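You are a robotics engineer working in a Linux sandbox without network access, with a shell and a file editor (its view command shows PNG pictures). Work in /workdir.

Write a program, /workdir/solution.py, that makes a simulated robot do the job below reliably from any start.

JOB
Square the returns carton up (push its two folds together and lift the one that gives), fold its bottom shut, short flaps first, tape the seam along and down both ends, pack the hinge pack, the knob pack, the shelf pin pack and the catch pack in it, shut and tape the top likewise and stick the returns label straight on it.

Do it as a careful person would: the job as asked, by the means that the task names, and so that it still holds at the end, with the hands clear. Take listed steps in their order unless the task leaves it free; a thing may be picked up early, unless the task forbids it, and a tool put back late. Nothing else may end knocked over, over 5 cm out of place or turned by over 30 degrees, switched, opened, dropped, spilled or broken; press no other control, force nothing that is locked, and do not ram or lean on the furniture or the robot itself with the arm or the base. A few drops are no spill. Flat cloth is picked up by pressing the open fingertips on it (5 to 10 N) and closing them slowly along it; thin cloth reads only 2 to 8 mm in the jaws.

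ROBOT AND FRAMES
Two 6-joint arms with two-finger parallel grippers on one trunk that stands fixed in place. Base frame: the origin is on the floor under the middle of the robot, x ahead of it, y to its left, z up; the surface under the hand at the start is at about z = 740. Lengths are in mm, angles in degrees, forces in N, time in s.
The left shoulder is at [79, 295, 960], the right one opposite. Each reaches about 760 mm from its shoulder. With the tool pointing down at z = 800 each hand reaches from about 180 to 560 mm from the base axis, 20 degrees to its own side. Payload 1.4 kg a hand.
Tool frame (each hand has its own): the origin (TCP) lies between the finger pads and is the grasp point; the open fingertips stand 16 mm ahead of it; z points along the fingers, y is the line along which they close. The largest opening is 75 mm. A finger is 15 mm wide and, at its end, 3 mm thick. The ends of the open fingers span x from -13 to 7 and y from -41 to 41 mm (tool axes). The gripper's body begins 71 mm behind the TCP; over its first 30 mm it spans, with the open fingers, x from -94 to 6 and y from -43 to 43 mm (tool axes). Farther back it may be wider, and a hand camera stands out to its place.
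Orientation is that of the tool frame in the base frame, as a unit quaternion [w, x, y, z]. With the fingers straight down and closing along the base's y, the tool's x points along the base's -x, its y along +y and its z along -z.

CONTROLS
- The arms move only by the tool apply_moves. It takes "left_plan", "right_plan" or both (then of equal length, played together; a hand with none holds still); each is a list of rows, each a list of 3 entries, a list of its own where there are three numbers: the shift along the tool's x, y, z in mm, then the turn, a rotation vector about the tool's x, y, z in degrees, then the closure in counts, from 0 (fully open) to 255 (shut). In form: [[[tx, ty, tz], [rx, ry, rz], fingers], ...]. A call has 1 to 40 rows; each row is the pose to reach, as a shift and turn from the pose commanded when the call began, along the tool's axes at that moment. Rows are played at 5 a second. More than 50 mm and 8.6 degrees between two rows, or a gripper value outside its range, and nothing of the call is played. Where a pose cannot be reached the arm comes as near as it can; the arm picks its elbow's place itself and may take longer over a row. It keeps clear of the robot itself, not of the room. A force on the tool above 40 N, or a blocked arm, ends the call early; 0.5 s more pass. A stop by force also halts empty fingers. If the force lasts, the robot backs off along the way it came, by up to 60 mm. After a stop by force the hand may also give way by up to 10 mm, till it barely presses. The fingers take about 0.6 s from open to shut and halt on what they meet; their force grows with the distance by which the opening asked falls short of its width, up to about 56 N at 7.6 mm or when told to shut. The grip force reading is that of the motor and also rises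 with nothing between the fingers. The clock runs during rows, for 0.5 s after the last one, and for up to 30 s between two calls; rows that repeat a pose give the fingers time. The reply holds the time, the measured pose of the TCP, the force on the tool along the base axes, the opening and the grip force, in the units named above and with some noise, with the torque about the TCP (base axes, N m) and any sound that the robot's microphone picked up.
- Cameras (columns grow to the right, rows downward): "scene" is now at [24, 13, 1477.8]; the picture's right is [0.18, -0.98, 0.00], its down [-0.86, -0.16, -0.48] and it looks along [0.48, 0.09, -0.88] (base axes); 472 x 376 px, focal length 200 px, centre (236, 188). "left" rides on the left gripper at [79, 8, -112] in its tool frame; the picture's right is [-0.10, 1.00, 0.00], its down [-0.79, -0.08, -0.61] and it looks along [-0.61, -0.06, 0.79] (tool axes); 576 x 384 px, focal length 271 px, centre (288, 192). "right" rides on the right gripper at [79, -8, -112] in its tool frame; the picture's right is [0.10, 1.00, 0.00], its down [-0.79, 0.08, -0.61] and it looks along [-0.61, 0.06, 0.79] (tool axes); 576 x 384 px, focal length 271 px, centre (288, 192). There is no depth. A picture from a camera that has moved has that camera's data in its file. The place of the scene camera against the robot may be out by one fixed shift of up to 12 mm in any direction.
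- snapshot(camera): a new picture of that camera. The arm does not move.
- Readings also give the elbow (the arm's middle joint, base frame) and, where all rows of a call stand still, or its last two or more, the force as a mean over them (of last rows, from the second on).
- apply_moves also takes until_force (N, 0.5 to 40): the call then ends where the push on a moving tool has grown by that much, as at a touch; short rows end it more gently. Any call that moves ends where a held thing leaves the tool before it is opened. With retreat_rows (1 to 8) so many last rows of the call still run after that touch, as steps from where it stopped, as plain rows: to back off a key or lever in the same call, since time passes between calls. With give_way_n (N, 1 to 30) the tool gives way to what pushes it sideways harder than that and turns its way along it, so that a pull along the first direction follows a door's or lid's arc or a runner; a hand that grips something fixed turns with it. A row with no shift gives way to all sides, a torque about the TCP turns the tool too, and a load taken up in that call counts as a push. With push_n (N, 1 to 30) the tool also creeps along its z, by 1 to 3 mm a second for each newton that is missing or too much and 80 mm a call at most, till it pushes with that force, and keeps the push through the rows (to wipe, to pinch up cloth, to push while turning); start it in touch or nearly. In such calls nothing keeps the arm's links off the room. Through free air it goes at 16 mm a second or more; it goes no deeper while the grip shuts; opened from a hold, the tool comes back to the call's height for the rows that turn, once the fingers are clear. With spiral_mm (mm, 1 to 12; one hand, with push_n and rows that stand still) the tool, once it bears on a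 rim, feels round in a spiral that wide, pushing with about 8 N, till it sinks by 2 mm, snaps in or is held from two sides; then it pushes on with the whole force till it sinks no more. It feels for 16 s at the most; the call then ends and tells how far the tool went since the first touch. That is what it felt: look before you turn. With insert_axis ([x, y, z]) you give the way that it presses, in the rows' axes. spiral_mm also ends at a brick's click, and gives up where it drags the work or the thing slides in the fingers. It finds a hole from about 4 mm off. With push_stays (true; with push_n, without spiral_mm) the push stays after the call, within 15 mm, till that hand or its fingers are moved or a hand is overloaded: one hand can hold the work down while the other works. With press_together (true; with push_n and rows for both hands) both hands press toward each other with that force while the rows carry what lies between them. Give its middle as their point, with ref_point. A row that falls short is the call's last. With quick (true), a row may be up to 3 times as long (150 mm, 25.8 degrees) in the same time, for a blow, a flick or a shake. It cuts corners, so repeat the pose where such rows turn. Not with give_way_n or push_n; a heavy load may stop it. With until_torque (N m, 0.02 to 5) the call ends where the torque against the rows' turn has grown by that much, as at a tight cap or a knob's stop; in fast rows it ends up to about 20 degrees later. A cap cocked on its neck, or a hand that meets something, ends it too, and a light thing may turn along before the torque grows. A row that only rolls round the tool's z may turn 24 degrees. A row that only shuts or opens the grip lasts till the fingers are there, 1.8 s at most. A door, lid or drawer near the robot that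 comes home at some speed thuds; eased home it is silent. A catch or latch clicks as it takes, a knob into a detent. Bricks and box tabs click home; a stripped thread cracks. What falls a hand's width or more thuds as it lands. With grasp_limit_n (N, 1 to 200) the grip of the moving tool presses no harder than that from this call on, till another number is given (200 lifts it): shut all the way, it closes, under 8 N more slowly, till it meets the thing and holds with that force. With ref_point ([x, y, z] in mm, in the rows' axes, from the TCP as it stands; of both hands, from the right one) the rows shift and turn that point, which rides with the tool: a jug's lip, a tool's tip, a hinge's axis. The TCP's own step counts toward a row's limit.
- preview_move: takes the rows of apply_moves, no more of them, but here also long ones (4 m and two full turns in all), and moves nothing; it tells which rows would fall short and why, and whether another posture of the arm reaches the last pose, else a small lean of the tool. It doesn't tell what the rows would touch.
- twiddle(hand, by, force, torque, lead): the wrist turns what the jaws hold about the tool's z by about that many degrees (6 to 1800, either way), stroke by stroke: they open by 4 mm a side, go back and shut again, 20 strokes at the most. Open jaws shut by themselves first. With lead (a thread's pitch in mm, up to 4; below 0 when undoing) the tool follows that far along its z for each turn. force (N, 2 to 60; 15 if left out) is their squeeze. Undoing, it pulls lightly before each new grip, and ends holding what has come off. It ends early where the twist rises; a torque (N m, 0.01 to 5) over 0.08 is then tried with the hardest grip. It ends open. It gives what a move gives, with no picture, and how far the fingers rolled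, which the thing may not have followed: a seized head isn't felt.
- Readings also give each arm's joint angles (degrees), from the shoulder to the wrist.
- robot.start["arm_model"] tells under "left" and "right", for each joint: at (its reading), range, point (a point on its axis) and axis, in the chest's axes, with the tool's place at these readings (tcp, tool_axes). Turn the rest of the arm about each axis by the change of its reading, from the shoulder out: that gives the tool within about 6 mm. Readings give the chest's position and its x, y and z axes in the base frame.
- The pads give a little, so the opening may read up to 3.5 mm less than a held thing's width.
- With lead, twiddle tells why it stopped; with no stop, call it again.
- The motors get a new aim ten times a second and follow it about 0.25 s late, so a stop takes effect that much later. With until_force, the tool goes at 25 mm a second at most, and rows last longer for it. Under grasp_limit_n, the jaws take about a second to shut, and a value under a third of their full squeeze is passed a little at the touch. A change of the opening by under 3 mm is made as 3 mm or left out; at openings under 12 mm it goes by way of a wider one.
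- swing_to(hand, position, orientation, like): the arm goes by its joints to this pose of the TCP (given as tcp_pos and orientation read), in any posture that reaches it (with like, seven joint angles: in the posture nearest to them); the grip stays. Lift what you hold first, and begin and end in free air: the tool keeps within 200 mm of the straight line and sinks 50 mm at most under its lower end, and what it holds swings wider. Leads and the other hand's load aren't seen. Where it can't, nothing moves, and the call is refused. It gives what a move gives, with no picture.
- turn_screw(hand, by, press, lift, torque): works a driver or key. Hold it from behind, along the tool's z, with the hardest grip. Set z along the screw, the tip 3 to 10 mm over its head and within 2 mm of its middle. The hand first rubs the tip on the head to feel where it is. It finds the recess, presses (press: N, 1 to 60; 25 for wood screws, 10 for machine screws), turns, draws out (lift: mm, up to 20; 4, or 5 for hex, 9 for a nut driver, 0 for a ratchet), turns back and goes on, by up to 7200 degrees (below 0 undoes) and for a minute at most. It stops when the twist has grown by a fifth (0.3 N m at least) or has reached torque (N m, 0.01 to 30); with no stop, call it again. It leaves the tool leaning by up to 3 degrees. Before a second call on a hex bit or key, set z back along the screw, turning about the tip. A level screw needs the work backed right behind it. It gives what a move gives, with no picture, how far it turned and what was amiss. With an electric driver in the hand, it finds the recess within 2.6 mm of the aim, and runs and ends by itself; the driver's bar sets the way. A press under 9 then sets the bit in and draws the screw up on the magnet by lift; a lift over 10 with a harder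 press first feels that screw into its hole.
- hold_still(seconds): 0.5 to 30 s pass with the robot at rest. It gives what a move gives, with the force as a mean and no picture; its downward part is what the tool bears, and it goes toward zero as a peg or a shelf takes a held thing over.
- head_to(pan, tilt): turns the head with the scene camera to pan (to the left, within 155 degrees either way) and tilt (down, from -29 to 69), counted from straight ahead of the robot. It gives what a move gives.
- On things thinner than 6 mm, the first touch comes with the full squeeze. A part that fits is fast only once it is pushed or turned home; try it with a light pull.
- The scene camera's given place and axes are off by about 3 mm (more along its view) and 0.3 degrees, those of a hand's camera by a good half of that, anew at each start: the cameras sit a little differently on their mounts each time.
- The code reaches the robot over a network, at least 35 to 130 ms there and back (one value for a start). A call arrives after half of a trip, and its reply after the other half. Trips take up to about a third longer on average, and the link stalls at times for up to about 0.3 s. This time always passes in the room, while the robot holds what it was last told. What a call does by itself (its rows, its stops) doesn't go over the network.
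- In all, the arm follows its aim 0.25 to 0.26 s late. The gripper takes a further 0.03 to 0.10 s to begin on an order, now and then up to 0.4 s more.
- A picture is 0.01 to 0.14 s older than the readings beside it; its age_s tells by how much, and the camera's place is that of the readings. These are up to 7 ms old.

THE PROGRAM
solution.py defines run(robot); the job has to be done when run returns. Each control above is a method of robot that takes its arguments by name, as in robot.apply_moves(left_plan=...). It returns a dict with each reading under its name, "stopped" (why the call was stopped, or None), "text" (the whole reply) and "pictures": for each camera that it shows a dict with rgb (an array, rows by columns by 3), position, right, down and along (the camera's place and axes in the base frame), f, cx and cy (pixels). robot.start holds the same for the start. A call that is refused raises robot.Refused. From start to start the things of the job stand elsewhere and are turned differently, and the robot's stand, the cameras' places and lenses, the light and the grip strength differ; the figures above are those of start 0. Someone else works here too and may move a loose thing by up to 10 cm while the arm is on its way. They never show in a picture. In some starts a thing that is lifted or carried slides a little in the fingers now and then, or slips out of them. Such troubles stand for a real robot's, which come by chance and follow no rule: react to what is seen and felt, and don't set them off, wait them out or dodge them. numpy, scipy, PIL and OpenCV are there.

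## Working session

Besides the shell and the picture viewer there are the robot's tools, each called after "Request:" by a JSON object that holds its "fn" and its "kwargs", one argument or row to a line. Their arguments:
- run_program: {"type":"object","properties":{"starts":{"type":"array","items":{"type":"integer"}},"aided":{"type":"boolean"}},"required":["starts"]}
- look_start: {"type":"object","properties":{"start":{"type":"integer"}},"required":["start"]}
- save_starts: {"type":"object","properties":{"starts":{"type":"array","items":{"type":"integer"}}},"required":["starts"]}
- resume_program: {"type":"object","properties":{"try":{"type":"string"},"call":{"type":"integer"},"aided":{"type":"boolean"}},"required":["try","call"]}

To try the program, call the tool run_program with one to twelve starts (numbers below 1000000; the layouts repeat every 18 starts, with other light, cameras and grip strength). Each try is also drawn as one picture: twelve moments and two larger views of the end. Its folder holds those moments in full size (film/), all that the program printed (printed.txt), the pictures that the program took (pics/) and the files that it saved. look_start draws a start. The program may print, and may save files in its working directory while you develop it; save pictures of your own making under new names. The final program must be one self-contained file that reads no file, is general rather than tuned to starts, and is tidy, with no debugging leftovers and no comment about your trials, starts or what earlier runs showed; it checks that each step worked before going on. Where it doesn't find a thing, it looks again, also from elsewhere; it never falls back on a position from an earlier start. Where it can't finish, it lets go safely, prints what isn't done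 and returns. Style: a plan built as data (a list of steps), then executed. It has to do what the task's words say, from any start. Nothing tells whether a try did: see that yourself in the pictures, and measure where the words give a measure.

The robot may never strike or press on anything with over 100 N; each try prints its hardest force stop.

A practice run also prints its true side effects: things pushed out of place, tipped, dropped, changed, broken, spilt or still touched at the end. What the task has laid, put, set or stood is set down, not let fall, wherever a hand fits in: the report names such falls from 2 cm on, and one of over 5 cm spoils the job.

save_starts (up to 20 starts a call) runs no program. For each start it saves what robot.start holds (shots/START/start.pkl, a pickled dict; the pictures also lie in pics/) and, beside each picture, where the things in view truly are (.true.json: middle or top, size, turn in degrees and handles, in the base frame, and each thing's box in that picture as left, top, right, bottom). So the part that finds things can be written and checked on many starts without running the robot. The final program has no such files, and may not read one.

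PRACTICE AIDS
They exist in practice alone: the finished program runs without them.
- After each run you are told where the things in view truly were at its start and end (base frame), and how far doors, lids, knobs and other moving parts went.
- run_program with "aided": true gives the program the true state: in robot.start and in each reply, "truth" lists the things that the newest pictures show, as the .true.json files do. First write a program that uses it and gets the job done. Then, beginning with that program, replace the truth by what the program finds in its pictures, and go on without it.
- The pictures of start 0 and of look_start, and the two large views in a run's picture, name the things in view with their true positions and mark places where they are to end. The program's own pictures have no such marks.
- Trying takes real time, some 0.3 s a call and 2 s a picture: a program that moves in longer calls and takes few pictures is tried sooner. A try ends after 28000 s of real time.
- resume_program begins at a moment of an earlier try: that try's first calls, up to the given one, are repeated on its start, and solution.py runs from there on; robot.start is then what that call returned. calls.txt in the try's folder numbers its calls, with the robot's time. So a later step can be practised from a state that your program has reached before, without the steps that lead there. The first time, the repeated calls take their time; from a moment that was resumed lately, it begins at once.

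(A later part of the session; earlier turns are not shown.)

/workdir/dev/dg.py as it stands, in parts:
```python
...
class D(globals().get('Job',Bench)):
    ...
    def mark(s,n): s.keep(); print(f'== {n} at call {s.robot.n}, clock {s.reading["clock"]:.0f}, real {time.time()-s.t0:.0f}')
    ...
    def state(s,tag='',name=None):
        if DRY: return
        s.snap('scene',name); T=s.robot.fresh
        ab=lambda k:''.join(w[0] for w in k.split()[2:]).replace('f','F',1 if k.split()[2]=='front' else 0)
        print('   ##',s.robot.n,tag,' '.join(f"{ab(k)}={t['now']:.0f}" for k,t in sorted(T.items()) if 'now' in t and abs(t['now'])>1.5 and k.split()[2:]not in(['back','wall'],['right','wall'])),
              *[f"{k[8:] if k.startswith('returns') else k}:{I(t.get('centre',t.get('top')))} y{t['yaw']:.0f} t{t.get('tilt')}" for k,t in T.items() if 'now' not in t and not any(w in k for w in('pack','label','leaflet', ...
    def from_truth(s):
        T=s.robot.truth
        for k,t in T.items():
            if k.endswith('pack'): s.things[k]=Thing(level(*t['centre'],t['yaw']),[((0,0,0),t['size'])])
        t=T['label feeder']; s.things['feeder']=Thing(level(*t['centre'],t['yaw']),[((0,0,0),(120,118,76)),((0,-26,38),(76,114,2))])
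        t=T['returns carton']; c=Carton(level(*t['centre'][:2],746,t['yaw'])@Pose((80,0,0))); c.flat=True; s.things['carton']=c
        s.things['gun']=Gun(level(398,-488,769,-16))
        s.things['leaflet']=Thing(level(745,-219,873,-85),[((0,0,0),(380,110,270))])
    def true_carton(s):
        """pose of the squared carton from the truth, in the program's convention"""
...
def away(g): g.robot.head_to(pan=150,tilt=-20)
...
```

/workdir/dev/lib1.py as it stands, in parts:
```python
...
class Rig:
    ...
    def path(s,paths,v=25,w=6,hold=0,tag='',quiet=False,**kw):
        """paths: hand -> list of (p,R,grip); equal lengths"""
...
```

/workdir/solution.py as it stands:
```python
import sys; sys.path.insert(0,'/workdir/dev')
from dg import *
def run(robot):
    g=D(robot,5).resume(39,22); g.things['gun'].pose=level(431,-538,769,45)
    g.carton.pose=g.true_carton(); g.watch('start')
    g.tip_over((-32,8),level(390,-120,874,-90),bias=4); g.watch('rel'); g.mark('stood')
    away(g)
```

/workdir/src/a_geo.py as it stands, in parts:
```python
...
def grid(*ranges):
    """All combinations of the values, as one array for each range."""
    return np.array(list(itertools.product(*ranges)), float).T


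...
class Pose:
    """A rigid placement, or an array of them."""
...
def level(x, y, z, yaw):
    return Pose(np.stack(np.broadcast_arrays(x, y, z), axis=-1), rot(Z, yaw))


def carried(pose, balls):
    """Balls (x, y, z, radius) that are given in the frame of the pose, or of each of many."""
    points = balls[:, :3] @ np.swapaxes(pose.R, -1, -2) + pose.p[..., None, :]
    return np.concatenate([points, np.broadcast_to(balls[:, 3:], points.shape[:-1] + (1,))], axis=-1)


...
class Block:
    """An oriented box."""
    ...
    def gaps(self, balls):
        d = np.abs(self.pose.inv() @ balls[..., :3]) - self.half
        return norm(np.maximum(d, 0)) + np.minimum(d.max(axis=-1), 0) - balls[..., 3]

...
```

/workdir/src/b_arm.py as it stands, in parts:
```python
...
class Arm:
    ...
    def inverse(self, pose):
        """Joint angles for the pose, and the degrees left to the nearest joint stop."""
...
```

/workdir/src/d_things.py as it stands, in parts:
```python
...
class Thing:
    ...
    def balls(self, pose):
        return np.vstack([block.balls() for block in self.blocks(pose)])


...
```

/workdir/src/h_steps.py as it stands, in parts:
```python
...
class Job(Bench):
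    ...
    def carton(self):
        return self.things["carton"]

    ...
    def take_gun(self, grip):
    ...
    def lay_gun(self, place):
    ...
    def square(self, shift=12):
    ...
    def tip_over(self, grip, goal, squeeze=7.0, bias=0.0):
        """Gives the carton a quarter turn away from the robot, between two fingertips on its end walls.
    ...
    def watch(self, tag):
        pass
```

```bash
cd /workdir; cat src/e_plan.py src/h_steps.py; cat dev/dg.py; cat dr lg
```

```text
from d_things import *


# ---------------------------------------------------------------- planning

FAR = 40.0


def clearance(balls, blocks, others=None):
    """The least gap, up to FAR, between each set of balls and the blocks or other balls."""
    flat = balls.reshape(-1, 4)
    gaps = np.full(len(flat), FAR)
    low, high = flat[:, :3] - flat[:, 3:] - FAR, flat[:, :3] + flat[:, 3:] + FAR

    def near(a, b):
        return np.flatnonzero(((high > a) & (low < b)).all(axis=1))

    for block in blocks:
        reach = np.abs(block.pose.R) @ block.half
        some = near(block.pose.p - reach, block.pose.p + reach)
        gaps[some] = np.minimum(gaps[some], block.gaps(flat[some]))
    for part in np.array_split(others, 4) if others is not None else ():
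        some = near((part[:, :3] - part[:, 3:]).min(axis=0), (part[:, :3] + part[:, 3:]).max(axis=0))
        gaps[some] = np.minimum(gaps[some], apart(flat[some, None], part))
    return gaps.reshape(balls.shape[:-1]).min(axis=-1)


def strain(room, gap):
    """The cost of a posture that is short of joint room or of clearance."""
    return np.maximum(0, 18 - room) ** 2 / 8 + np.maximum(0, 16 - gap) ** 2 / 4 + 1e3 * ((room < 3) | (gap < 2))


class Stage:
    """Tool poses that would all do at one moment, with a cost for each and what is in the way then.

    The hand must also have room when it is moved by each of the shifts."""

    def __init__(self, poses, cost, blocks, gap=0.0, others=None, shifts=()):
        self.poses, self.cost, self.blocks, self.gap, self.others = poses[:], cost, blocks, gap, others
        self.shifts = [np.zeros(3), *shifts]


def choose(hand, stages, keep=250, smooth=1.0):
    """The best pose of each stage, such that the arm moves little between them, and the worst cost."""
    layers = []
    for stage in stages:
        q, room = map(np.array, zip(*[hand.arm.inverse(stage.poses + shift) for shift in stage.shifts]))
        cost = stage.cost + strain(room.min(axis=0), FAR)
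        best = np.argsort(cost)[:keep * 3]
        balls = hand.arm.outline(q[:, best], hand.tool(stage.gap, touching=True))
        cost = cost[best] + strain(90, clearance(balls, stage.blocks, stage.others).min(axis=0))
        order = np.argsort(cost)[:keep]
        layers.append((best[order], q[0, best[order]], cost[order]))
    total, back = layers[0][2], []
    for (_, before, _), (_, q, cost) in zip(layers, layers[1:]):
        sums = total + smooth * ((q[:, None] - before) ** 2).sum(-1) / 100
        back.append(sums.argmin(axis=1))
        total = cost + sums.min(axis=1)
    picks = [total.argmin()]
    for links in reversed(back):
        picks.insert(0, links[picks[0]])
    return ([stage.poses[layer[0][k]] for stage, layer, k in zip(stages, layers, picks)],
            max(layer[2][k] for layer, k in zip(layers, picks)))


def route(hand, goal, tool, blocks, others):
    """Postures that lead from the hand's aim to the goal posture, clear of everything; None if none is found."""
    arm = hand.arm
    start = arm.inverse(hand.aim.pose)[0]
    ends = arm.outline(np.array([start, goal]), tool)
    slack = clearance(ends, blocks, others)
    if slack[1] < 1 or arm.room(goal) < 1:
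        return None

    def length(a, b):
        return np.abs((a - b) * (1.5, 1.5, 1.2, 1, 1, 0.8)).max(axis=-1) + 0.1 * norm(a - b)

    def free(q, wanted):
        balls = arm.outline(q, tool)
        moved = norm(balls[:, None, :, :3] - ends[..., :3])[..., :len(tool)].mean(axis=-1)
        need = np.minimum(wanted, (slack - 1 + 0.15 * moved).min(axis=1))
        return clearance(balls, blocks, others) >= need

    def joined(a, b, wanted):
        return free(line(a, b, 3 + int(length(a, b) / 4))[1:-1], wanted).all()

    rng = np.random.default_rng(0)
    for wanted, count in ((25, 150), (25, 500), (12, 500), (4, 500)):
        if joined(start, goal, wanted):
            return [goal]
        vias = start + (goal - start) * rng.uniform(0, 1, (count, 1))
        vias += (rng.normal(size=(count, 6)) * (20, 20, 25, 30, 25, 25) - (0, 18, 5, 0, 0, 0)) * rng.uniform(
            0.2, 1.3, (count, 1))
        vias = vias[arm.room(vias) > 8]
        vias = vias[free(vias, wanted + 10)]
        outward, inward = [], []
        for via in vias[np.argsort(length(start, vias) + length(vias, goal))][:count // 6]:
            first, second = joined(start, via, wanted), joined(via, goal, wanted)
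            if first and second:
                return [via, goal]
            outward += [via] * bool(first)
            inward += [via] * bool(second)
        pairs = sorted(itertools.product(outward, inward),
                       key=lambda p: length(start, p[0]) + length(*p) + length(p[1], goal))
        for a, b in pairs[:40]:
            if joined(a, b, wanted):
                return [a, b, goal]
    return None


class Bench(Rig):
    """The robot with what it knows of the things before it."""

    def __init__(self, robot):
        super().__init__(robot)
        self.things = {}

    def blocks(self, *without):
        return FIXTURES + [block for name, thing in self.things.items() if name not in without
                           for block in thing.blocks()]

    def plan(self, hand, stages, what, **options):
        poses, cost = choose(hand, stages, **options)
        if cost >= 1e3:
            raise Failure(f"the {hand.name} hand has no room to {what}")
        return poses

    def travel(self, hand, pose, gap=None, rest=2, without=()):
        """Takes the hand to the pose through free air."""
        gap = hand.aim.gap if gap is None else gap
        tool = hand.tool(max(gap, hand.gap))
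        postures = route(hand, hand.arm.inverse(pose)[0], tool, self.blocks(*without), self.other(hand).outline())
        if postures is None:
            raise Failure(f"no free way for the {hand.name} hand")
        ways, before = [], hand.arm.inverse(hand.aim.pose)[0]
        for q in postures:
            poses = hand.arm.forward(line(before, q, 60))
            steps = [poses[k].distance(poses[k + 1]) for k in range(59)]
            count = math.ceil(max(np.max(steps, axis=0) * 59 / (40, 8)) + 0.01)
            ways += [Way(hand.arm.forward(posture), gap) for posture in line(before, q, count + 1)[1:]]
            ways += ways[-1:] * (rest if q is postures[-1] else 1)
            before = q
        if not self.play({hand: ways}, {}):
            raise Failure(f"the {hand.name} hand was stopped on its way")
from e_plan import *


# ---------------------------------------------------------------- the steps of the job

def leaning(toward, deg, side):
    """The tool points down, its tip leaning toward a direction; the fingers close along side."""
    return axes(-Z * cosd(deg) + unit(toward) * sind(deg), side)


def attitudes():
    """Tool orientations all over the lower hemisphere and a little beyond."""
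    ways = [(lean, swing, roll) for lean in range(0, 101, 10)
            for swing in np.linspace(0, 360, max(1, round(30 * sind(lean))), endpoint=False)
            for roll in range(0, 360, 15)]
    lean, swing, roll = np.array(ways).T
    return rot(Z, swing) @ rot(Y, -lean) @ rot(Z, roll - swing) @ DOWN


ATTITUDES = attitudes()
TIP_CORNERS = np.array([(x, y, 16.0) for x in (-8, 7) for y in (-3, 3)])


def touching(spot, normal, R):
    """Tool poses that put the shut fingertips on a spot of a face."""
    depth = -(((TIP_CORNERS - TIP) @ np.swapaxes(R, -1, -2)) @ normal).min(axis=-1)
    return placed(TIP, spot + depth[..., None] * normal, R)


def slant(R, normal):
    """The angle between the fingers and the way into a face."""
    return np.degrees(np.arccos(np.clip(-R[..., 2] @ normal, -1, 1)))


class Job(Bench):
    CARRY_GRIP = Pose((-68, -18.5, -2), rot(Y, -25) @ DOWN)
    WORK_GRIP = Pose((-52, -18.5, -2), rot(Y, -5) @ rot(Z, 180) @ DOWN)

    @property
    def carton(self):
        return self.things["carton"]

    # ------------------------------------------------------------ the tape gun

    def take_gun(self, grip):
        hand, gun = self.right, self.things["gun"]
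        pose = gun.pose @ grip
        self.travel(hand, pose + Z * 70, 60)
        self.go(hand, pose + Z * 35, pose, step=12, rest=3)
        self.go(hand, Way(gap=0), rest=3)
        self.grip, self.gun = grip, self.things.pop("gun")
        hand.held = gun.balls(grip.inv())
        hand.weight, hand.weight_at = Gun.WEIGHT, grip.inv() @ Gun.BALANCE
        self.go(hand, pose + Z * 20, pose + Z * 70, step=10, rest=1)

    def lay_gun(self, place):
        hand, pose = self.right, place @ self.grip
        self.travel(hand, pose + Z * 60)
        self.go(hand, pose + Z * 10, step=15, rest=1)
        hand.held, hand.weight = np.zeros((0, 4)), 0.0
        self.go(hand, pose + Z * 5, pose, step=3, rest=2)
        self.go(hand, Way(gap=50), rest=3)
        self.go(hand, pose + Z * 70, step=20)
        self.gun.pose, self.things["gun"] = place, self.gun

    # ------------------------------------------------------------ squaring

    def square(self, shift=12):
        left, right, flat = self.left, self.right, self.carton.pose
        u = flat.R[:, 0]
        near, far = flat.p - u * 190 + Z * (744 - flat.p[2]), flat.p + u * 190 + Z * (744 - flat.p[2])
        back, pad = vec(-1, -3, 16), vec(-1, -15, 16)

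        def stop(off, up=0, force=0):
            return Way(placed(back, near - u * off + Z * up, leaning(u, 35, -u)), 0, u * force, back)

        def lift(angle, off=0, up=0, force=0, down=0):
            R = leaning(-u, np.interp(angle, (20, 88), (30, 10)), -u)
            spot = far + u * (off + 160 * (cosd(angle + 2) - 1)) + Z * (up + 160 * sind(angle + 2))
            return Way(placed(pad, spot, R), 30, -u * force - Z * down, pad)

        self.travel(left, stop(12, 60).pose, 0, rest=0)
        self.travel(right, lift(0, 10, 60).pose, 30, rest=0)
        self.move({left: [stop(12, 25)], right: [lift(0, 10, 25)]}, rest=2)
        self.move({left: [stop(12), stop(-4)], right: [lift(0, 10), lift(0, -4)]}, step=4, rest=2)
        for forces, step in ((((0, 16), (3, 18), (8, 18), (14, 16)), 5),
                             (((25, 12), (40, 8), (55, 5), (70, 4), (80, 3), (86, 3)), 8)):
            self.move({left: [stop(0, 0, 0.9 * force) for _, force in forces],
                       right: [lift(angle, 0, 0, force) for angle, force in forces]}, step=step, rest=1)
        self.move({left: [stop(-shift, 0, 3)] * 3,
                   right: [lift(86, shift, 0, 3), lift(95, shift, -2, 3), lift(105, shift, -3, 3, 5)]}, step=10, rest=1)
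        self.go(left, stop(20 - shift, 10), stop(60 - shift, 160), stop(120 - shift, 200))
        self.go(right, *[lift(angle, shift, -3, 0, 4) for angle in np.linspace(105, 131, 5)], step=8, rest=5)
        self.go(right, *[lift(angle, shift, -1) for angle in np.linspace(131, 100, 6)], lift(90, shift, 4),
                lift(80, shift, 8), lift(70, shift, 15), lift(70, shift + 15, 60), step=10, rest=1)
        self.carton.flat = False
        self.carton.pose = Pose(near + u * (shift + 121) + Z * 80, flat.R @ rot(X, 90))

    # ------------------------------------------------------------ turning the carton

    def tip_over(self, grip, goal, squeeze=7.0, bias=0.0):
        """Gives the carton a quarter turn away from the robot, between two fingertips on its end walls.

        grip: how far the fingertips are beyond and above its middle; goal: its level frame afterwards."""
        carton = self.carton
        start, yaw = carton.pose, carton.pose.yaw
        upright = rot(Z, -yaw) @ start.R
        axis = upright.T @ vec(0, *grip)
        corners = np.vstack([block.balls(1000)[:, :3] for block in Carton.blocks(carton)])
        corners = start.inv() @ corners - axis
        end = goal @ (rot(X, -90) @ upright @ axis)
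        frames = []
        for angle, part, air in ((0, 0, 0), (15, 0, 0), (35, 0, 0), (55, 0.1, 0), (70, 0.4, 4), (80, 0.7, 8),
                                 (90, 1, 18), (90, 1, 0)):
            R = rot(Z, yaw + wrap(goal.yaw - yaw) * part) @ rot(X, -angle) @ upright
            where = (start @ axis) * (1 - part) + end * part
            where[2] = TABLE + air - (corners @ R.T)[:, 2].min()
            frames.append((angle, placed(axis, where, R)))
        roll, nose, side = grid(range(-70, 181, 10), (2, 8, 14, 20), (-8, -4, 0, 4, 8))
        ways = {}
        for hand, sign in ((self.left, -1), (self.right, 1)):
            stages, spots = [], []
            for angle, frame in frames:
                carton.pose = frame
                inward = -sign * frame.R[:, 0]
                R = (rot(Z, frame.yaw) @ rot(X, -roll) @ axes(-sign * X, sign * Z)
                     @ rot(Y, -nose) @ rot(X, side))
                spots.append((frame @ (axis + X * sign * 114 + upright.T @ Z * sign * bias), inward))
                cost = (nose - 10) ** 2 / 30 + side ** 2 / 15 + (roll - 10 - 0.8 * angle) ** 2 / 800
                stages.append(Stage(touching(spots[-1][0], -inward, R), cost, self.blocks(),
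                                    shifts=[-25 * inward] * (frame is frames[0][1] or frame is frames[-1][1])))
            poses = self.plan(hand, stages, "turn the carton")
            ways[hand] = [Way(pose, 0, inward * squeeze, TIP) for pose, (_, inward) in zip(poses, spots)]
        carton.pose = start

        def loose(index, off):
            return {hand: [Way(path[index].pose - unit(path[index].push) * off, 0, at=TIP)]
                    for hand, path in ways.items()}

        for hand, path in loose(0, 25).items():
            self.travel(hand, path[0].pose, 0, rest=0)
        self.move(loose(0, 12), rest=3)
        self.move({hand: loose(0, 0)[hand] + path[:1] for hand, path in ways.items()}, step=5, rest=2)
        self.watch("squeezed")
        for k in range(1, 7):
            self.move({hand: path[k:k + 1] for hand, path in ways.items()}, step=10, turn=4, rest=1)
            self.watch(f"turn{k}")
        self.move({hand: path[7:] for hand, path in ways.items()}, step=5, rest=2)
        self.move({hand: loose(-1, 0)[hand] + loose(-1, 25)[hand] for hand in ways}, step=8)
        carton.pose = frames[-1][1]

    def watch(self, tag):
        pass
# debugging layer over the tidy sources
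import sys,pickle,os,time,glob,builtins
sys.path.insert(0,'/workdir/src')
import importlib
for _m in sorted(glob.glob('/workdir/src/?_*.py')): _last=importlib.import_module(os.path.basename(_m)[:-3]); globals().update({k:v for k,v in vars(_last).items() if not k.startswith('__')})
import e_plan
DRY=os.environ.get('DRY')
def log(*a,**k):
    with open('log.txt','a') as f: builtins.print(*a,file=f)
if not DRY: print=log
np.set_printoptions(precision=1,suppress=True,linewidth=220)
OFF={5:{'left':[0.91,0.16,-0.5,-2.56,0.75,-1.13],'right':[-0.06,0.21,-0.22,-1.66,1.66,-1.18]}}
I=lambda v:' '.join('%.0f'%x for x in v)
class Spy:
    def __init__(s,robot):
        s.r=robot; s.start=robot.start; s.Refused=robot.Refused; s.n=0; s.truth={}; s.fresh={}; s.note(robot.start)
    def note(s,r):
        if r.get('truth') is not None: s.fresh={t['name']:t for t in r['truth']}; s.truth.update(s.fresh)
    def __getattr__(s,name):
        def f(**kw):
            r=getattr(s.r,name)(**kw)
            if name!='preview_move': s.n+=1
            s.note(r); return r
        return f
class D(globals().get('Job',Bench)):
    verbose=False; abort=True; mem={}
    def __init__(s,robot,off=None):
        super().__init__(Spy(robot)); s.t0=time.time()
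        if off:
            for h in s.hands: h.offset=np.array(OFF[off][h.name],float); h.aim.pose=h.pose()
    def keep(s):
        if DRY: return
        s.mem[s.robot.n]=pickle.dumps(([h.__dict__ for h in s.hands],s.robot.truth,{k:v for k,v in s.__dict__.items() if k not in('robot','hands','left','right','reading','t0','mem','verbose')})); pickle.dump(s.mem,open('states.pk','wb'))
    def mark(s,n): s.keep(); print(f'== {n} at call {s.robot.n}, clock {s.reading["clock"]:.0f}, real {time.time()-s.t0:.0f}')
    def resume(s,run,call):
        s.mem=pickle.load(open(glob.glob(f'/workdir/runs/{run:03d}_*/states.pk')[0],'rb')); s.mem={k:v for k,v in s.mem.items() if k<=call}
        d,T,rest=pickle.loads(s.mem[max(s.mem)]); s.robot.n=call; s.robot.truth={**T,**s.robot.truth} if not DRY else T; s.__dict__.update(rest)
        for h,x in zip(s.hands,d):
            h.__dict__.update(x)
            if DRY: s.robot.r.set(h)
            else: h.update(s.reading)
        return s
    def play(s,rows,options):
        for hand,ws in rows.items():
            m=min(hand.arm.inverse(w.pose)[1] for w in ws)
            if m<2: print('  !! room',hand.name,round(m,1))
        ok=super().play(rows,options)
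        if s.verbose or not ok:
            for hand in rows: s.show(hand)
        known=('clock','left_','right_','chest','head pan','left joints','right joints','stopped','stops so far')
        ex=[l for l in s.reading['text'].split('\n') if l and not l.startswith(known)]
        if ex or not ok: print('    TEXT',s.robot.n,ex,(s.reading['stopped'] or '')[:300])
        s.keep()
        if not ok and s.abort and not any(k.startswith('until') for k in options): raise SystemExit('stopped')
        return ok
    def plan(s,hand,stages,what,**o):
        poses,cost=choose(hand,stages,**o)
        if cost>25 or DRY:
            r=[hand.arm.inverse(p) for p in poses]
            c=[clearance(hand.arm.outline(q,hand.tool(st.gap,True)),st.blocks,st.others) for (q,_),st in zip(r,stages)]
            print(f'  plan {hand.name[0]} {what}: cost {cost:.0f} room {I([x[1] for x in r])} clear {I(c)}')
        if cost>=1e3: raise Failure(f"the {hand.name} hand has no room to {what}")
        return poses
    def show(s,hand):
        p=hand.pose(); a=hand.aim.pose
        print(f"[{s.robot.n}] {hand.name[0]} p={I(p.p)} e={I(p.p-a.p)}|{I(rotvec(p.R@a.R.T))} F={I(hand.force)} g={hand.gap:.0f}/{hand.squeeze:.0f} q={I(hand.q)}")
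    def snap(s,c,name=None):
        P=dict(s.robot.snapshot(camera=c)['pictures'][c]); P['truth']=s.robot.fresh; P['cam']=c; P['q']={h.name:h.q.copy() for h in s.hands}; P['gap']={h.name:h.gap for h in s.hands}
        if name and not DRY: cv2.imwrite(name+'.png',P['rgb'][:,:,::-1]); pickle.dump(P,open(name+'.pkl','wb'))
        return P
    def state(s,tag='',name=None):
        if DRY: return
        s.snap('scene',name); T=s.robot.fresh
        ab=lambda k:''.join(w[0] for w in k.split()[2:]).replace('f','F',1 if k.split()[2]=='front' else 0)
        print('   ##',s.robot.n,tag,' '.join(f"{ab(k)}={t['now']:.0f}" for k,t in sorted(T.items()) if 'now' in t and abs(t['now'])>1.5 and k.split()[2:]not in(['back','wall'],['right','wall'])),
              *[f"{k[8:] if k.startswith('returns') else k}:{I(t.get('centre',t.get('top')))} y{t['yaw']:.0f} t{t.get('tilt')}" for k,t in T.items() if 'now' not in t and not any(w in k for w in('pack','label','leaflet','inside'))])
    def from_truth(s):
        T=s.robot.truth
        for k,t in T.items():
            if k.endswith('pack'): s.things[k]=Thing(level(*t['centre'],t['yaw']),[((0,0,0),t['size'])])
        t=T['label feeder']; s.things['feeder']=Thing(level(*t['centre'],t['yaw']),[((0,0,0),(120,118,76)),((0,-26,38),(76,114,2))])
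        t=T['returns carton']; c=Carton(level(*t['centre'][:2],746,t['yaw'])@Pose((80,0,0))); c.flat=True; s.things['carton']=c
        s.things['gun']=Gun(level(398,-488,769,-16))
        s.things['leaflet']=Thing(level(745,-219,873,-85),[((0,0,0),(380,110,270))])
    def true_carton(s):
        """pose of the squared carton from the truth, in the program's convention"""
        if DRY: return s.things['carton'].pose
        s.snap('scene'); T=s.robot.fresh
        W={k.split()[2]:t for k,t in T.items() if k.endswith('wall')}
        old=s.things['carton'].pose; out=[]
        for k,t in W.items():
            c,z=vec(*t['centre']),unit(vec(*t['axis'])); e=unit(vec(*t['pivot'])-c)
            if k=='back': u=e; m=c-82*rot(z,180-t['now'])@u
            else: d=e if k=='left' else -e; u=rot(z,-t['now'])@d; m=c+(112 if k=='left' else -112)*u
            out.append((m,u,z))
        if not out: print('   (walls unseen)'); return old
        m,x,z=np.mean(out,axis=0)
        if {'left','right'}<=set(W): x=vec(*W['right']['centre'])-vec(*W['left']['centre'])
        z=z*np.sign(z@old.R[:,2]+1e-6); x=x*np.sign(x@old.R[:,0])
        return Pose(m,axes(z,np.cross(z,x)))
def away(g): g.robot.head_to(pan=150,tilt=-20)
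def _watch(s,tag):
    if DRY: return
    P=s.true_carton(); T=s.robot.fresh
    print('   ##',s.robot.n,tag,'mid',I(P.p),'yaw %.0f'%P.yaw,'z',I(P.R[:,2]*100),'dz %.0f'%(P.R[2,0]*224),'lw',T.get('returns carton left wall',{}).get('now'),'F',I(s.left.force),'|',I(s.right.force),' '.join(''.join(w[0] for w in k.split()[2:4]).replace('f','F')+'=%.0f'%v['now'] for k,v in sorted(T.items()) if 'flap' in k and abs(v['now'])>4))
D.watch=_watch
#!/usr/bin/env python3
# dry run of solution.py: perfect tracking; prints reach warnings
import os,sys,pickle,tempfile
os.environ['DRY']='1'; sys.path[:0]=['/workdir/dev','/workdir']
from dg import *
import lay
class Dry:
    class Refused(Exception): pass
    def __init__(s,n=5):
        s.start=pickle.load(open(f'/workdir/shots/{n}/start.pkl','rb')); s.start['truth']=list(lay.load(n).values()); s.r=dict(s.start); s.r['text']=''; s.r['stopped']=None; s.r['truth']=None
        s.cmd={h:Arm(h).forward(np.delete(np.array(s.r[h+'_joint angles']),2)) for h in HANDS}
    def set(s,h): s.r[h.name+'_joint angles']=list(np.insert(h.q,2,0)); s.r[h.name+'_finger_gap']=h.gap; s.cmd[h.name]=h.sent
    def apply_moves(s,**kw):
        for h in HANDS:
            if h+'_plan' in kw:
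                p,r,c=kw[h+'_plan'][-1]; s.cmd[h]=s.cmd[h]@Pose(p,from_rotvec(r)); n=len(kw[h+'_plan'])
                s.r[h+'_joint angles']=list(np.insert(Arm(h).inverse(s.cmd[h])[0],2,0)); s.r[h+'_finger_gap']=round(75*(1-c/255),1)
        s.r['clock']+=n/5+.6
        return dict(s.r)
    def hold_still(s,**kw): return dict(s.r)
    head_to=snapshot=hold_still
if __name__=='__main__':
    import solution
    os.chdir(tempfile.mkdtemp()); solution.run(Dry(int(sys.argv[1]) if len(sys.argv)>1 else 5))
#!/bin/bash
d=$(ls -d /workdir/runs/* | tail -${1:-1} | head -1); echo $d; cat $d/log.txt | cut -c1-${2:-190}
```

View /workdir/v/o.png

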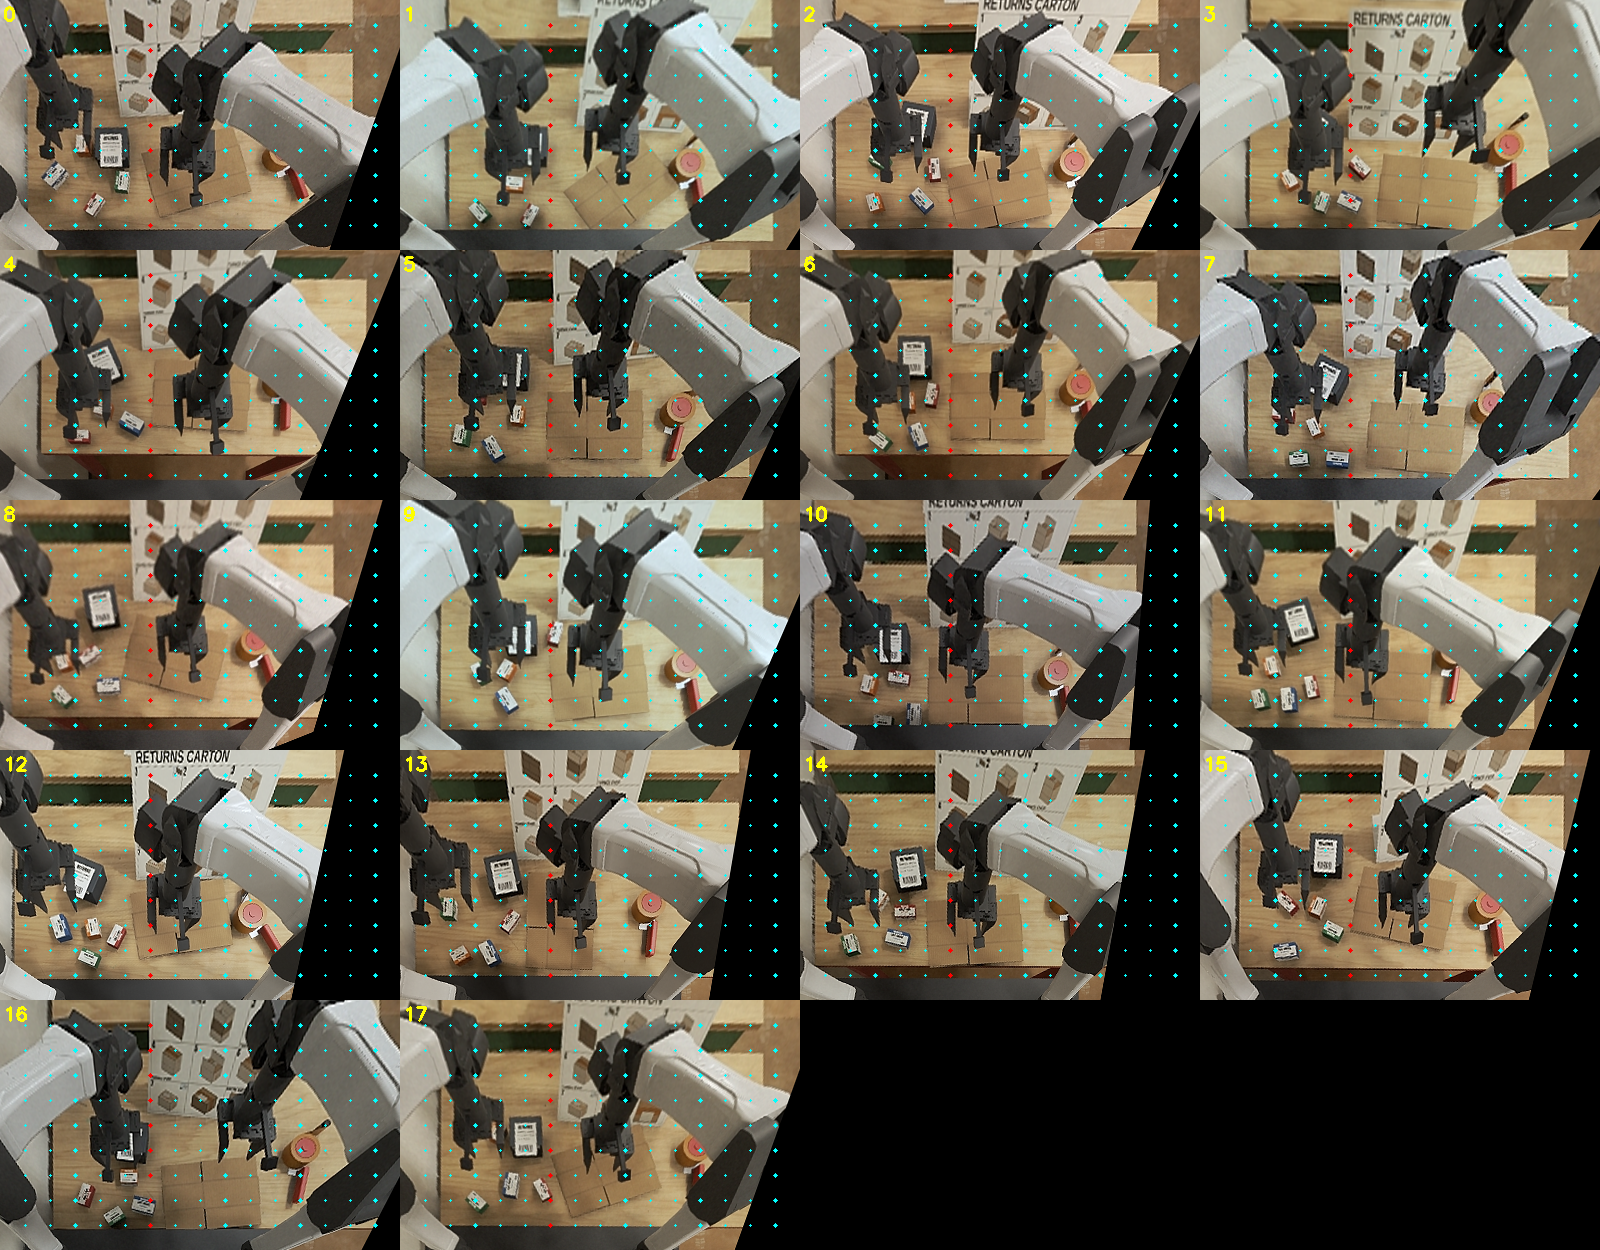

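```bash
cd /workdir; ls runs/039_start5 runs/039_start5/film; cat dev/lay.py; cat dev/why.py; cat dev/m.py; cat dev/orth18.py; ./lg
```

```text
runs/039_start5:
calls.txt
film
film.png
log.txt
pics
printed.txt
solution.py
states.pk

runs/039_start5/film:
00_0s.png
01_6s.png
02_13s.png
03_19s.png
04_26s.png
05_34s.png
06_41s.png
07_47s.png
08_57s.png
09_58s.png
10_63s.png
11_67s.png
import json,glob,numpy as np,cv2
def load(n):
    T={}
    for f in sorted(glob.glob(f'/workdir/shots/{n}/pics/*.true.json')):
        d=json.load(open(f))
        for v in d.values():
            if isinstance(v,list):
                for t in v: T[t['name']]=t
    return T
if __name__=='__main__':
  ims=[]
  for n in range(18):
    T=load(n); im=np.full((240,400,3),255,np.uint8); s=.3
    P=lambda p:(int(180-p[1]*s),int(250-p[0]*s))
    def rect(c,sz,yaw,col,off=0):
        u=np.array([np.cos(np.radians(yaw)),np.sin(np.radians(yaw))]);v=np.array([-u[1],u[0]]);c=np.array(c[:2])+u*off
        cv2.polylines(im,[np.array([P(c+a*u*sz[0]/2+b*v*sz[1]/2) for a,b in((1,1),(1,-1),(-1,-1),(-1,1))])],True,col)
    for x in (200,400,600): cv2.line(im,P((x,600)),P((x,-730)),(225,225,225))
    for y in (-300,0,300): cv2.line(im,P((0,y)),P((900,y)),(225,225,225))
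    for k,t in T.items():
        if 'size' in t and 'centre' in t:
            if k=='returns carton': rect(t['centre'],(380,266),t['yaw'],(0,100,160),80); rect(t['centre'],t['size'],t['yaw'],(0,100,160))
            else: rect(t['centre'],t['size'],t['yaw'],(0,0,255) if 'gun' in k else (255,0,0) if 'pack' in k else (0,0,0))
    cv2.putText(im,str(n),(3,20),0,.6,(0,0,0)); cv2.rectangle(im,(0,0),(399,239),(0,0,0)); ims.append(im)
  ims+=[ims[0]*0]*2
  cv2.imwrite('/workdir/v/lay.png',np.vstack([np.hstack(ims[i:i+4]) for i in range(0,20,4)]))
import os,sys; os.environ['DRY']='1'
from dg import *
def why(hand,q,things,gap=0,n=4):
    b=hand.arm.outline(np.array(q,float)+hand.offset,hand.tool(gap)); out=[]
    for name,bl in [('fix%d'%i,[f]) for i,f in enumerate(FIXTURES)]+[(k,t.blocks()) for k,t in things.items()]:
        G=np.array([x.gaps(b) for x in bl]); i,j=np.unravel_index(G.argmin(),G.shape); out.append((round(G.min()),name,int(i),int(j-len(b)),I(b[j])))
    print(sorted(out)[:n])
if __name__=='__main__':
    run,call,h=int(sys.argv[1]),int(sys.argv[2]),sys.argv[3]
    mem=pickle.load(open(glob.glob(f'/workdir/runs/{run:03d}_*/states.pk')[0],'rb')); d,T,rest=pickle.loads(mem[max(k for k in mem if k<=call)])
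    H=Hand.__new__(Hand); H.__dict__.update(d[h=='r']); why(H,H.q,rest['things'],H.gap); print(H.arm.outline(H.q,H.tool())[-6:],H.arm.joints(H.q))
#!/usr/bin/env python3
# montage: m.py out cols scale files...
import sys,cv2,numpy as np
out,cols,sc=sys.argv[1],int(sys.argv[2]),float(sys.argv[3])
ims=[]
for f in sys.argv[4:]:
    im=cv2.imread(f)
    im=cv2.resize(im,None,fx=sc,fy=sc,interpolation=cv2.INTER_CUBIC if sc>1 else cv2.INTER_AREA)
    cv2.putText(im,f.split('/')[-1][:-4],(3,14),0,0.45,(0,255,255),1)
    ims.append(im)
H=max(i.shape[0] for i in ims);W=max(i.shape[1] for i in ims)
ims=[cv2.copyMakeBorder(i,0,H-i.shape[0],0,W-i.shape[1],0) for i in ims]
while len(ims)%cols: ims.append(np.zeros_like(ims[0]))
cv2.imwrite(out,np.vstack([np.hstack(ims[i:i+cols]) for i in range(0,len(ims),cols)]))
import pickle,cv2,numpy as np
ims=[]; s=.25
a,b=np.meshgrid(np.arange(600,-1000,-1/s),np.arange(1100,100,-1/s)); G=np.stack([b,a,a*0+740],-1)
for n in range(18):
    P=pickle.load(open(f'/workdir/shots/{n}/start.pkl','rb'))['pictures']['scene']
    q=(G-P['position'])@np.column_stack([P['right'],P['down'],P['along']])
    o=cv2.remap(P['rgb'],(P['f']*q[...,0]/q[...,2]+P['cx']-.5).astype('f4'),(P['f']*q[...,1]/q[...,2]+P['cy']-.5).astype('f4'),cv2.INTER_CUBIC)[:,:,::-1].copy()
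    for y in range(-900,600,100):
        for x in range(200,1100,100): cv2.circle(o,(int((600-y)*s),int((1100-x)*s)),1 if y%300 else 2,(255,255,0) if y else (0,0,255),-1)
    cv2.putText(o,str(n),(3,20),0,.6,(0,255,255),2); ims.append(o)
ims+=[o*0]*2
cv2.imwrite('/workdir/v/o.png',np.vstack([np.hstack(ims[i:i+4]) for i in range(0,20,4)]))
/workdir/runs/039_start5
   ## 10 parked lw=2 carton:393 -97 742 y-90 t0 red tape gun:431 -538 769 y45 t0
== parked at call 10, clock 19, real 23
   ## 21 sq lw=83 carton:391 -109 742 y-91 t0
   (walls unseen) ['back', 'left']
== square at call 22, clock 57, real 72
  plan l turn the carton: cost 27 room 14 18 15 20 21 21 21 21 clear 8 16 16 16 16 16 16 16
  plan r turn the carton: cost 41 room 23 19 19 19 19 19 18 18 clear 6 15 16 16 16 16 16 16
[24] r p=344 -284 818 e=0 0 0|0 0 0 F=0 0 0 g=0/42 q=-29 55 108 64 31 36
    TEXT 24 ['the right forearm leant on something, up to 10 N'] stopped in row 16 (right hand): the arm was blocked; the commanded pose is now the measured one
```

View /workdir/runs/039_start5/film.png

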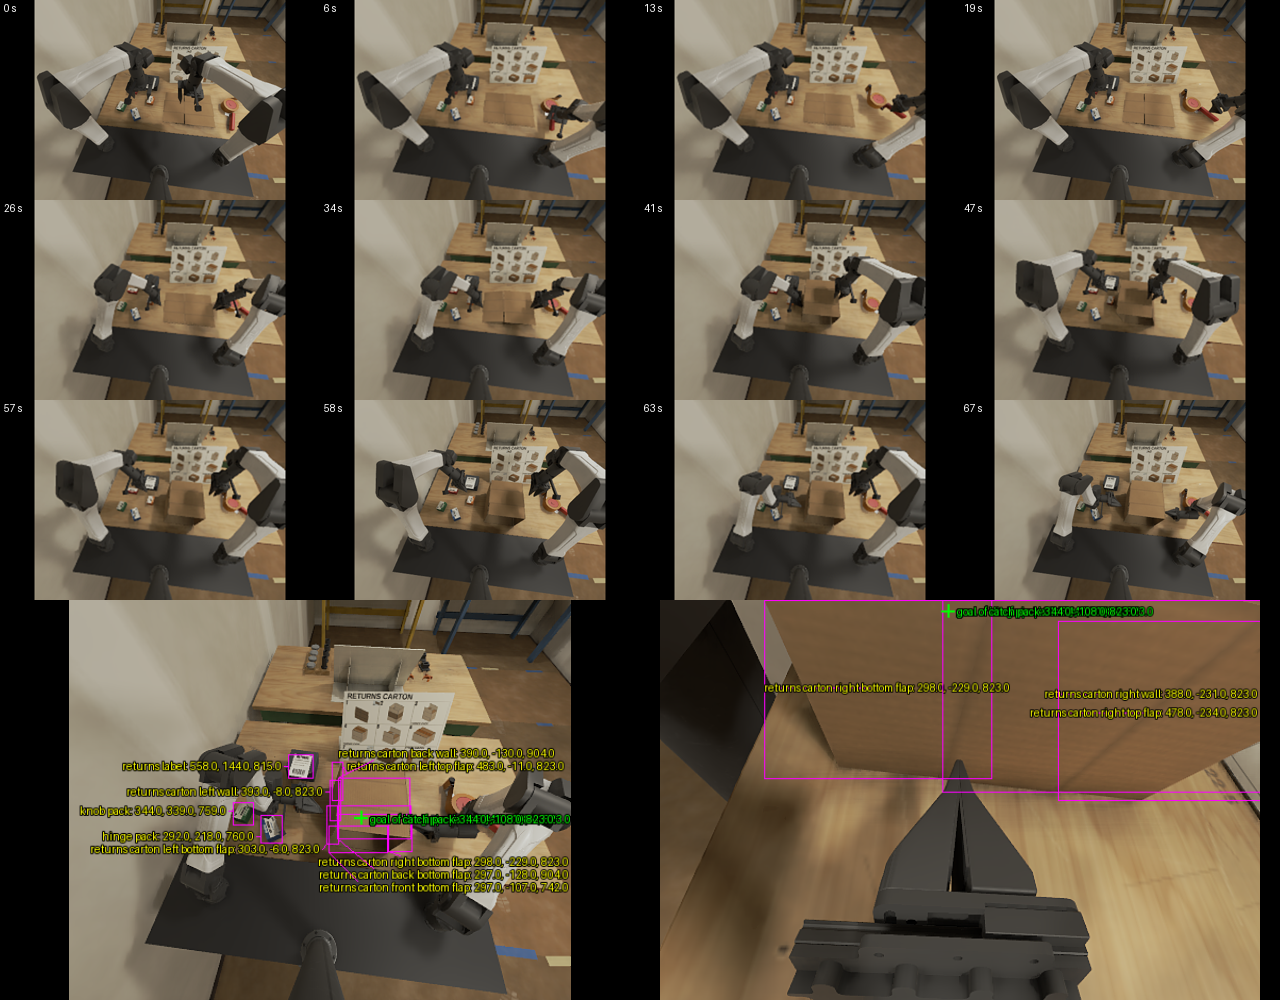

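```bash
cd /workdir; cat > dev/park.py <<'E'
import os; os.environ['DRY']='1'
from dg import *
arm=Arm('right')
x,y,yaw=grid(range(260,560,10),range(-720,-400,10),range(-180,180,10))
P=level(x,y,769,yaw)
room=np.minimum(arm.inverse(P@Job.CARRY_GRIP)[1],arm.inverse(P@Job.WORK_GRIP)[1])
room=np.minimum(room,np.minimum(arm.inverse(P@Job.CARRY_GRIP+Z*70)[1],arm.inverse(P@Job.WORK_GRIP+Z*70)[1]))
b=carried(P,Gun(Pose()).balls(Pose()))
zone=Block(Pose((380,-370,840)),(180,300,140))
gap=zone.gaps(b).min(-1)
for edge in (-730,-700):
  for near in (240,280):
    roll=P@vec(36,0,0)
    ok=(roll[:,1]>edge+60)&(roll[:,0]>near+60)&(room>10)
    s=np.where(ok,np.minimum(gap,room*2),-99)
    print(edge,near)
    for i in np.argsort(-s)[:4]: print('  ',x[i],y[i],yaw[i],'room %.0f gap %.0f'%(room[i],gap[i]))
    s=np.where(ok&(yaw<0),np.minimum(gap,room*2),-99)
    for i in np.argsort(-s)[:2]: print('  ',x[i],y[i],yaw[i],'room %.0f gap %.0f'%(room[i],gap[i]))
E
cd dev; python3 park.py; cat ../runs/039_start5/solution.py
```

```text
-730 240
   300.0 -660.0 20.0 room 29 gap 56
   310.0 -660.0 20.0 room 28 gap 56
   310.0 -670.0 20.0 room 27 gap 66
   300.0 -670.0 20.0 room 27 gap 66
   530.0 -570.0 -100.0 room 18 gap 39
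   530.0 -560.0 -100.0 room 19 gap 36
-730 280
   310.0 -660.0 20.0 room 28 gap 56
   310.0 -670.0 20.0 room 27 gap 66
   320.0 -670.0 20.0 room 27 gap 66
   320.0 -660.0 20.0 room 27 gap 56
   530.0 -570.0 -100.0 room 18 gap 39
   530.0 -560.0 -100.0 room 19 gap 36
-700 240
   290.0 -650.0 20.0 room 28 gap 46
   330.0 -650.0 20.0 room 25 gap 46
   270.0 -650.0 20.0 room 25 gap 46
   340.0 -650.0 20.0 room 24 gap 46
   530.0 -570.0 -100.0 room 18 gap 39
   530.0 -560.0 -100.0 room 19 gap 36
-700 280
   310.0 -650.0 20.0 room 27 gap 46
   320.0 -650.0 20.0 room 26 gap 46
   340.0 -650.0 20.0 room 24 gap 46
   330.0 -650.0 20.0 room 25 gap 46
   530.0 -570.0 -100.0 room 18 gap 39
   530.0 -560.0 -100.0 room 19 gap 36
import sys; sys.path.insert(0,'/workdir/dev')
from dg import *
def run(robot):
    g=D(robot,5); g.from_truth()
    g.take_gun(g.CARRY_GRIP); g.lay_gun(level(430,-550,769,45)); g.state('parked'); g.mark('parked')
    g.square(); g.state('sq'); g.carton.pose=g.true_carton(); g.mark('square')
    g.tip_over((-30,-12),level(390,-120,874,-90),bias=4); g.watch('rel'); g.mark('stood')
    away(g)
```

```bash
cd /workdir; cat > solution.py <<'E'
import sys; sys.path.insert(0,'/workdir/dev')
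from dg import *
def run(robot):
    g=D(robot,5); g.from_truth()
    g.take_gun(g.CARRY_GRIP); g.lay_gun(level(340,-660,769,22)); g.state('parked'); g.mark('parked')
    g.square(); g.state('sq'); g.carton.pose=g.true_carton(); g.mark('square')
    g.tip_over((-32,0),level(390,-120,874,-90),bias=4); g.watch('rel'); g.mark('stood')
    away(g)
E
./dr
```

```text
== parked at call 9, clock 18, real 0
== square at call 19, clock 55, real 1
  plan l turn the carton: cost 8 room 18 20 17 21 21 16 16 16 clear 14 16 16 16 16 16 16 16
  plan r turn the carton: cost 7 room 19 19 19 19 19 18 18 18 clear 15 16 16 16 16 16 16 16
== stood at call 31, clock 77, real 3
```

Request:
{"fn": "run_program", "kwargs": {
  "starts": [5],
  "aided": true
}}

```text
start 5: the program ran to its end; ended at 90 s after 43 calls; force stops 0; side effects: none; picture: runs/040_start5/film.png
truly, at the start (base frame, mm): returns carton middle [393.0, -97.0, 742.0], turned -90.0 degrees; hinge pack middle [292.0, 218.0, 760.0], turned 31.0 degrees; returns carton inside top [346.0, -97.0, 823.0], turned -90.0 degrees; knob pack middle [344.0, 339.0, 759.0], turned 170.0 degrees; shelf pin pack middle [500.0, 291.0, 755.0], turned 85.0 degrees; catch pack middle [422.0, 123.0, 757.0], turned 173.0 degrees; returns label middle [558.0, 144.0, 815.0], turned -94.0 degrees; returns carton left bottom flap middle [304.0, -67.0, 748.0], turned to 0.0 degrees (shut 90.0, open 0.0); returns carton front bottom flap middle [300.0, -97.0, 742.0], turned to 0.0 degrees (shut 90.0, open 0.0); returns carton left wall middle [394.0, -67.0, 748.0], turned to 2.0 degrees (shut 90.0, open 0.0); returns carton back bottom flap middle [299.0, -257.0, 751.0], turned to 0.0 degrees (shut 90.0,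 open 0.0); returns carton back wall middle [393.0, -257.0, 751.0], turned to 178.0 degrees (shut 90.0, open 0.0); returns carton left top flap middle [483.0, -67.0, 748.0], turned to 0.0 degrees (shut 90.0, open 0.0); returns carton front top flap middle [487.0, -97.0, 742.0], turned to 0.0 degrees (shut 90.0, open 0.0); returns carton back top flap middle [487.0, -257.0, 751.0], turned to 0.0 degrees (shut 90.0, open 0.0); label feeder middle [583.0, 142.0, 777.0], turned -94.0 degrees
truly, at the end (base frame, mm): returns carton middle [395.0, -102.0, 742.0], turned -90.0 degrees; hinge pack middle [292.0, 218.0, 760.0], turned 31.0 degrees; returns carton inside top [348.0, -101.0, 823.0], turned -90.0 degrees; knob pack middle [344.0, 339.0, 759.0], turned 170.0 degrees; shelf pin pack middle [500.0, 291.0, 755.0], turned 85.0 degrees; catch pack middle [422.0, 123.0, 757.0], turned 173.0 degrees; returns label middle [558.0, 144.0, 815.0], turned -94.0 degrees; returns carton back wall middle [395.0, -261.0, 751.0], turned to 178.0 degrees (shut 90.0, open 0.0); returns carton back bottom flap middle [301.0, -261.0, 751.0], turned to 0.0 degrees (shut 90.0, open 0.0); returns carton back top flap middle [489.0, -262.0, 751.0], turned to 0.0 degrees (shut 90.0, open 0.0); returns carton left wall middle [395.0, -71.0, 748.0], turned to 2.0 degrees (shut 90.0, open 0.0); returns carton left bottom flap middle [305.0, -71.0, 748.0], turned to 0.0 degrees (shut 90.0, open 0.0); returns carton left top flap middle [485.0, -72.0, 748.0], turned to 0.0 degrees (shut 90.0, open 0.0); returns carton front bottom flap middle [301.0, -101.0, 742.0], turned to 0.0 degrees (shut 90.0, open 0.0); returns carton front top flap middle [489.0, -102.0, 742.0], turned to 0.0 degrees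 (shut 90.0, open 0.0); label feeder middle [583.0, 142.0, 777.0], turned -94.0 degrees
truly, parts that move: returns carton left bottom flap turns from 90 (shut) to 0 (open) degrees: 0 at the start, 0 to 0 on the way, 0 at the end; returns carton front bottom flap turns from 90 (shut) to 0 (open) degrees: 0 at the start, 0 to 0 on the way, 0 at the end; returns carton left wall turns from 90 (shut) to 0 (open) degrees: 2 at the start, 2 to 2 on the way, 2 at the end; returns carton back bottom flap turns from 90 (shut) to 0 (open) degrees: 0 at the start, 0 to 0 on the way, 0 at the end; returns carton back wall turns from 90 (shut) to 0 (open) degrees: 178 at the start, 178 to 178 on the way, 178 at the end; returns carton left top flap turns from 90 (shut) to 0 (open) degrees: 0 at the start, 0 to 0 on the way, 0 at the end; returns carton front top flap turns from 90 (shut) to 0 (open) degrees: 0 at the start, 0 to 0 on the way, 0 at the end; returns carton back top flap turns from 90 (shut) to 0 (open) degrees: 0 at the start, 0 to 0 on the way, 0 at the end
```

```bash
cd /workdir; ./lg
```

```text
/workdir/runs/040_start5
   ## 10 parked lw=2 carton:393 -97 742 y-90 t0 red tape gun:343 -651 769 y22 t0
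== parked at call 10, clock 19, real 20
   ## 21 sq lw=2 carton:395 -102 742 y-90 t0
== square at call 22, clock 58, real 48
  plan r turn the carton: cost 32 room 13 11 9 8 15 17 18 18 clear 16 16 16 16 16 16 16 16
   ## 27 squeezed mid 395 -181 748 yaw -90 z -100 0 0 dz -5 lw 2.0 F -0 2 2 | -1 1 -0 
   ## 29 turn1 mid 395 -181 748 yaw -90 z -100 0 0 dz -5 lw 2.0 F -1 -0 -2 | 2 -2 -2 
   ## 31 turn2 mid 395 -181 748 yaw -90 z -100 0 0 dz -5 lw 2.0 F 1 1 -1 | 2 -3 -2 
   ## 33 turn3 mid 395 -181 748 yaw -90 z -100 0 0 dz -5 lw 2.0 F 2 -2 -3 | 1 -3 -3 
   ## 35 turn4 mid 395 -181 748 yaw -90 z -100 0 0 dz -5 lw 2.0 F 1 -1 -3 | 1 -3 -2 
   ## 37 turn5 mid 395 -181 748 yaw -90 z -100 0 0 dz -5 lw 2.0 F 1 -1 -4 | -1 1 1 
   ## 39 turn6 mid 395 -181 748 yaw -90 z -100 0 0 dz -5 lw 2.0 F 2 -1 -2 | 1 -2 -2 
   ## 42 rel mid 395 -181 748 yaw -90 z -100 0 0 dz -5 lw 2.0 F 1 -1 -3 | -2 2 1 
== stood at call 42, clock 87, real 75
```

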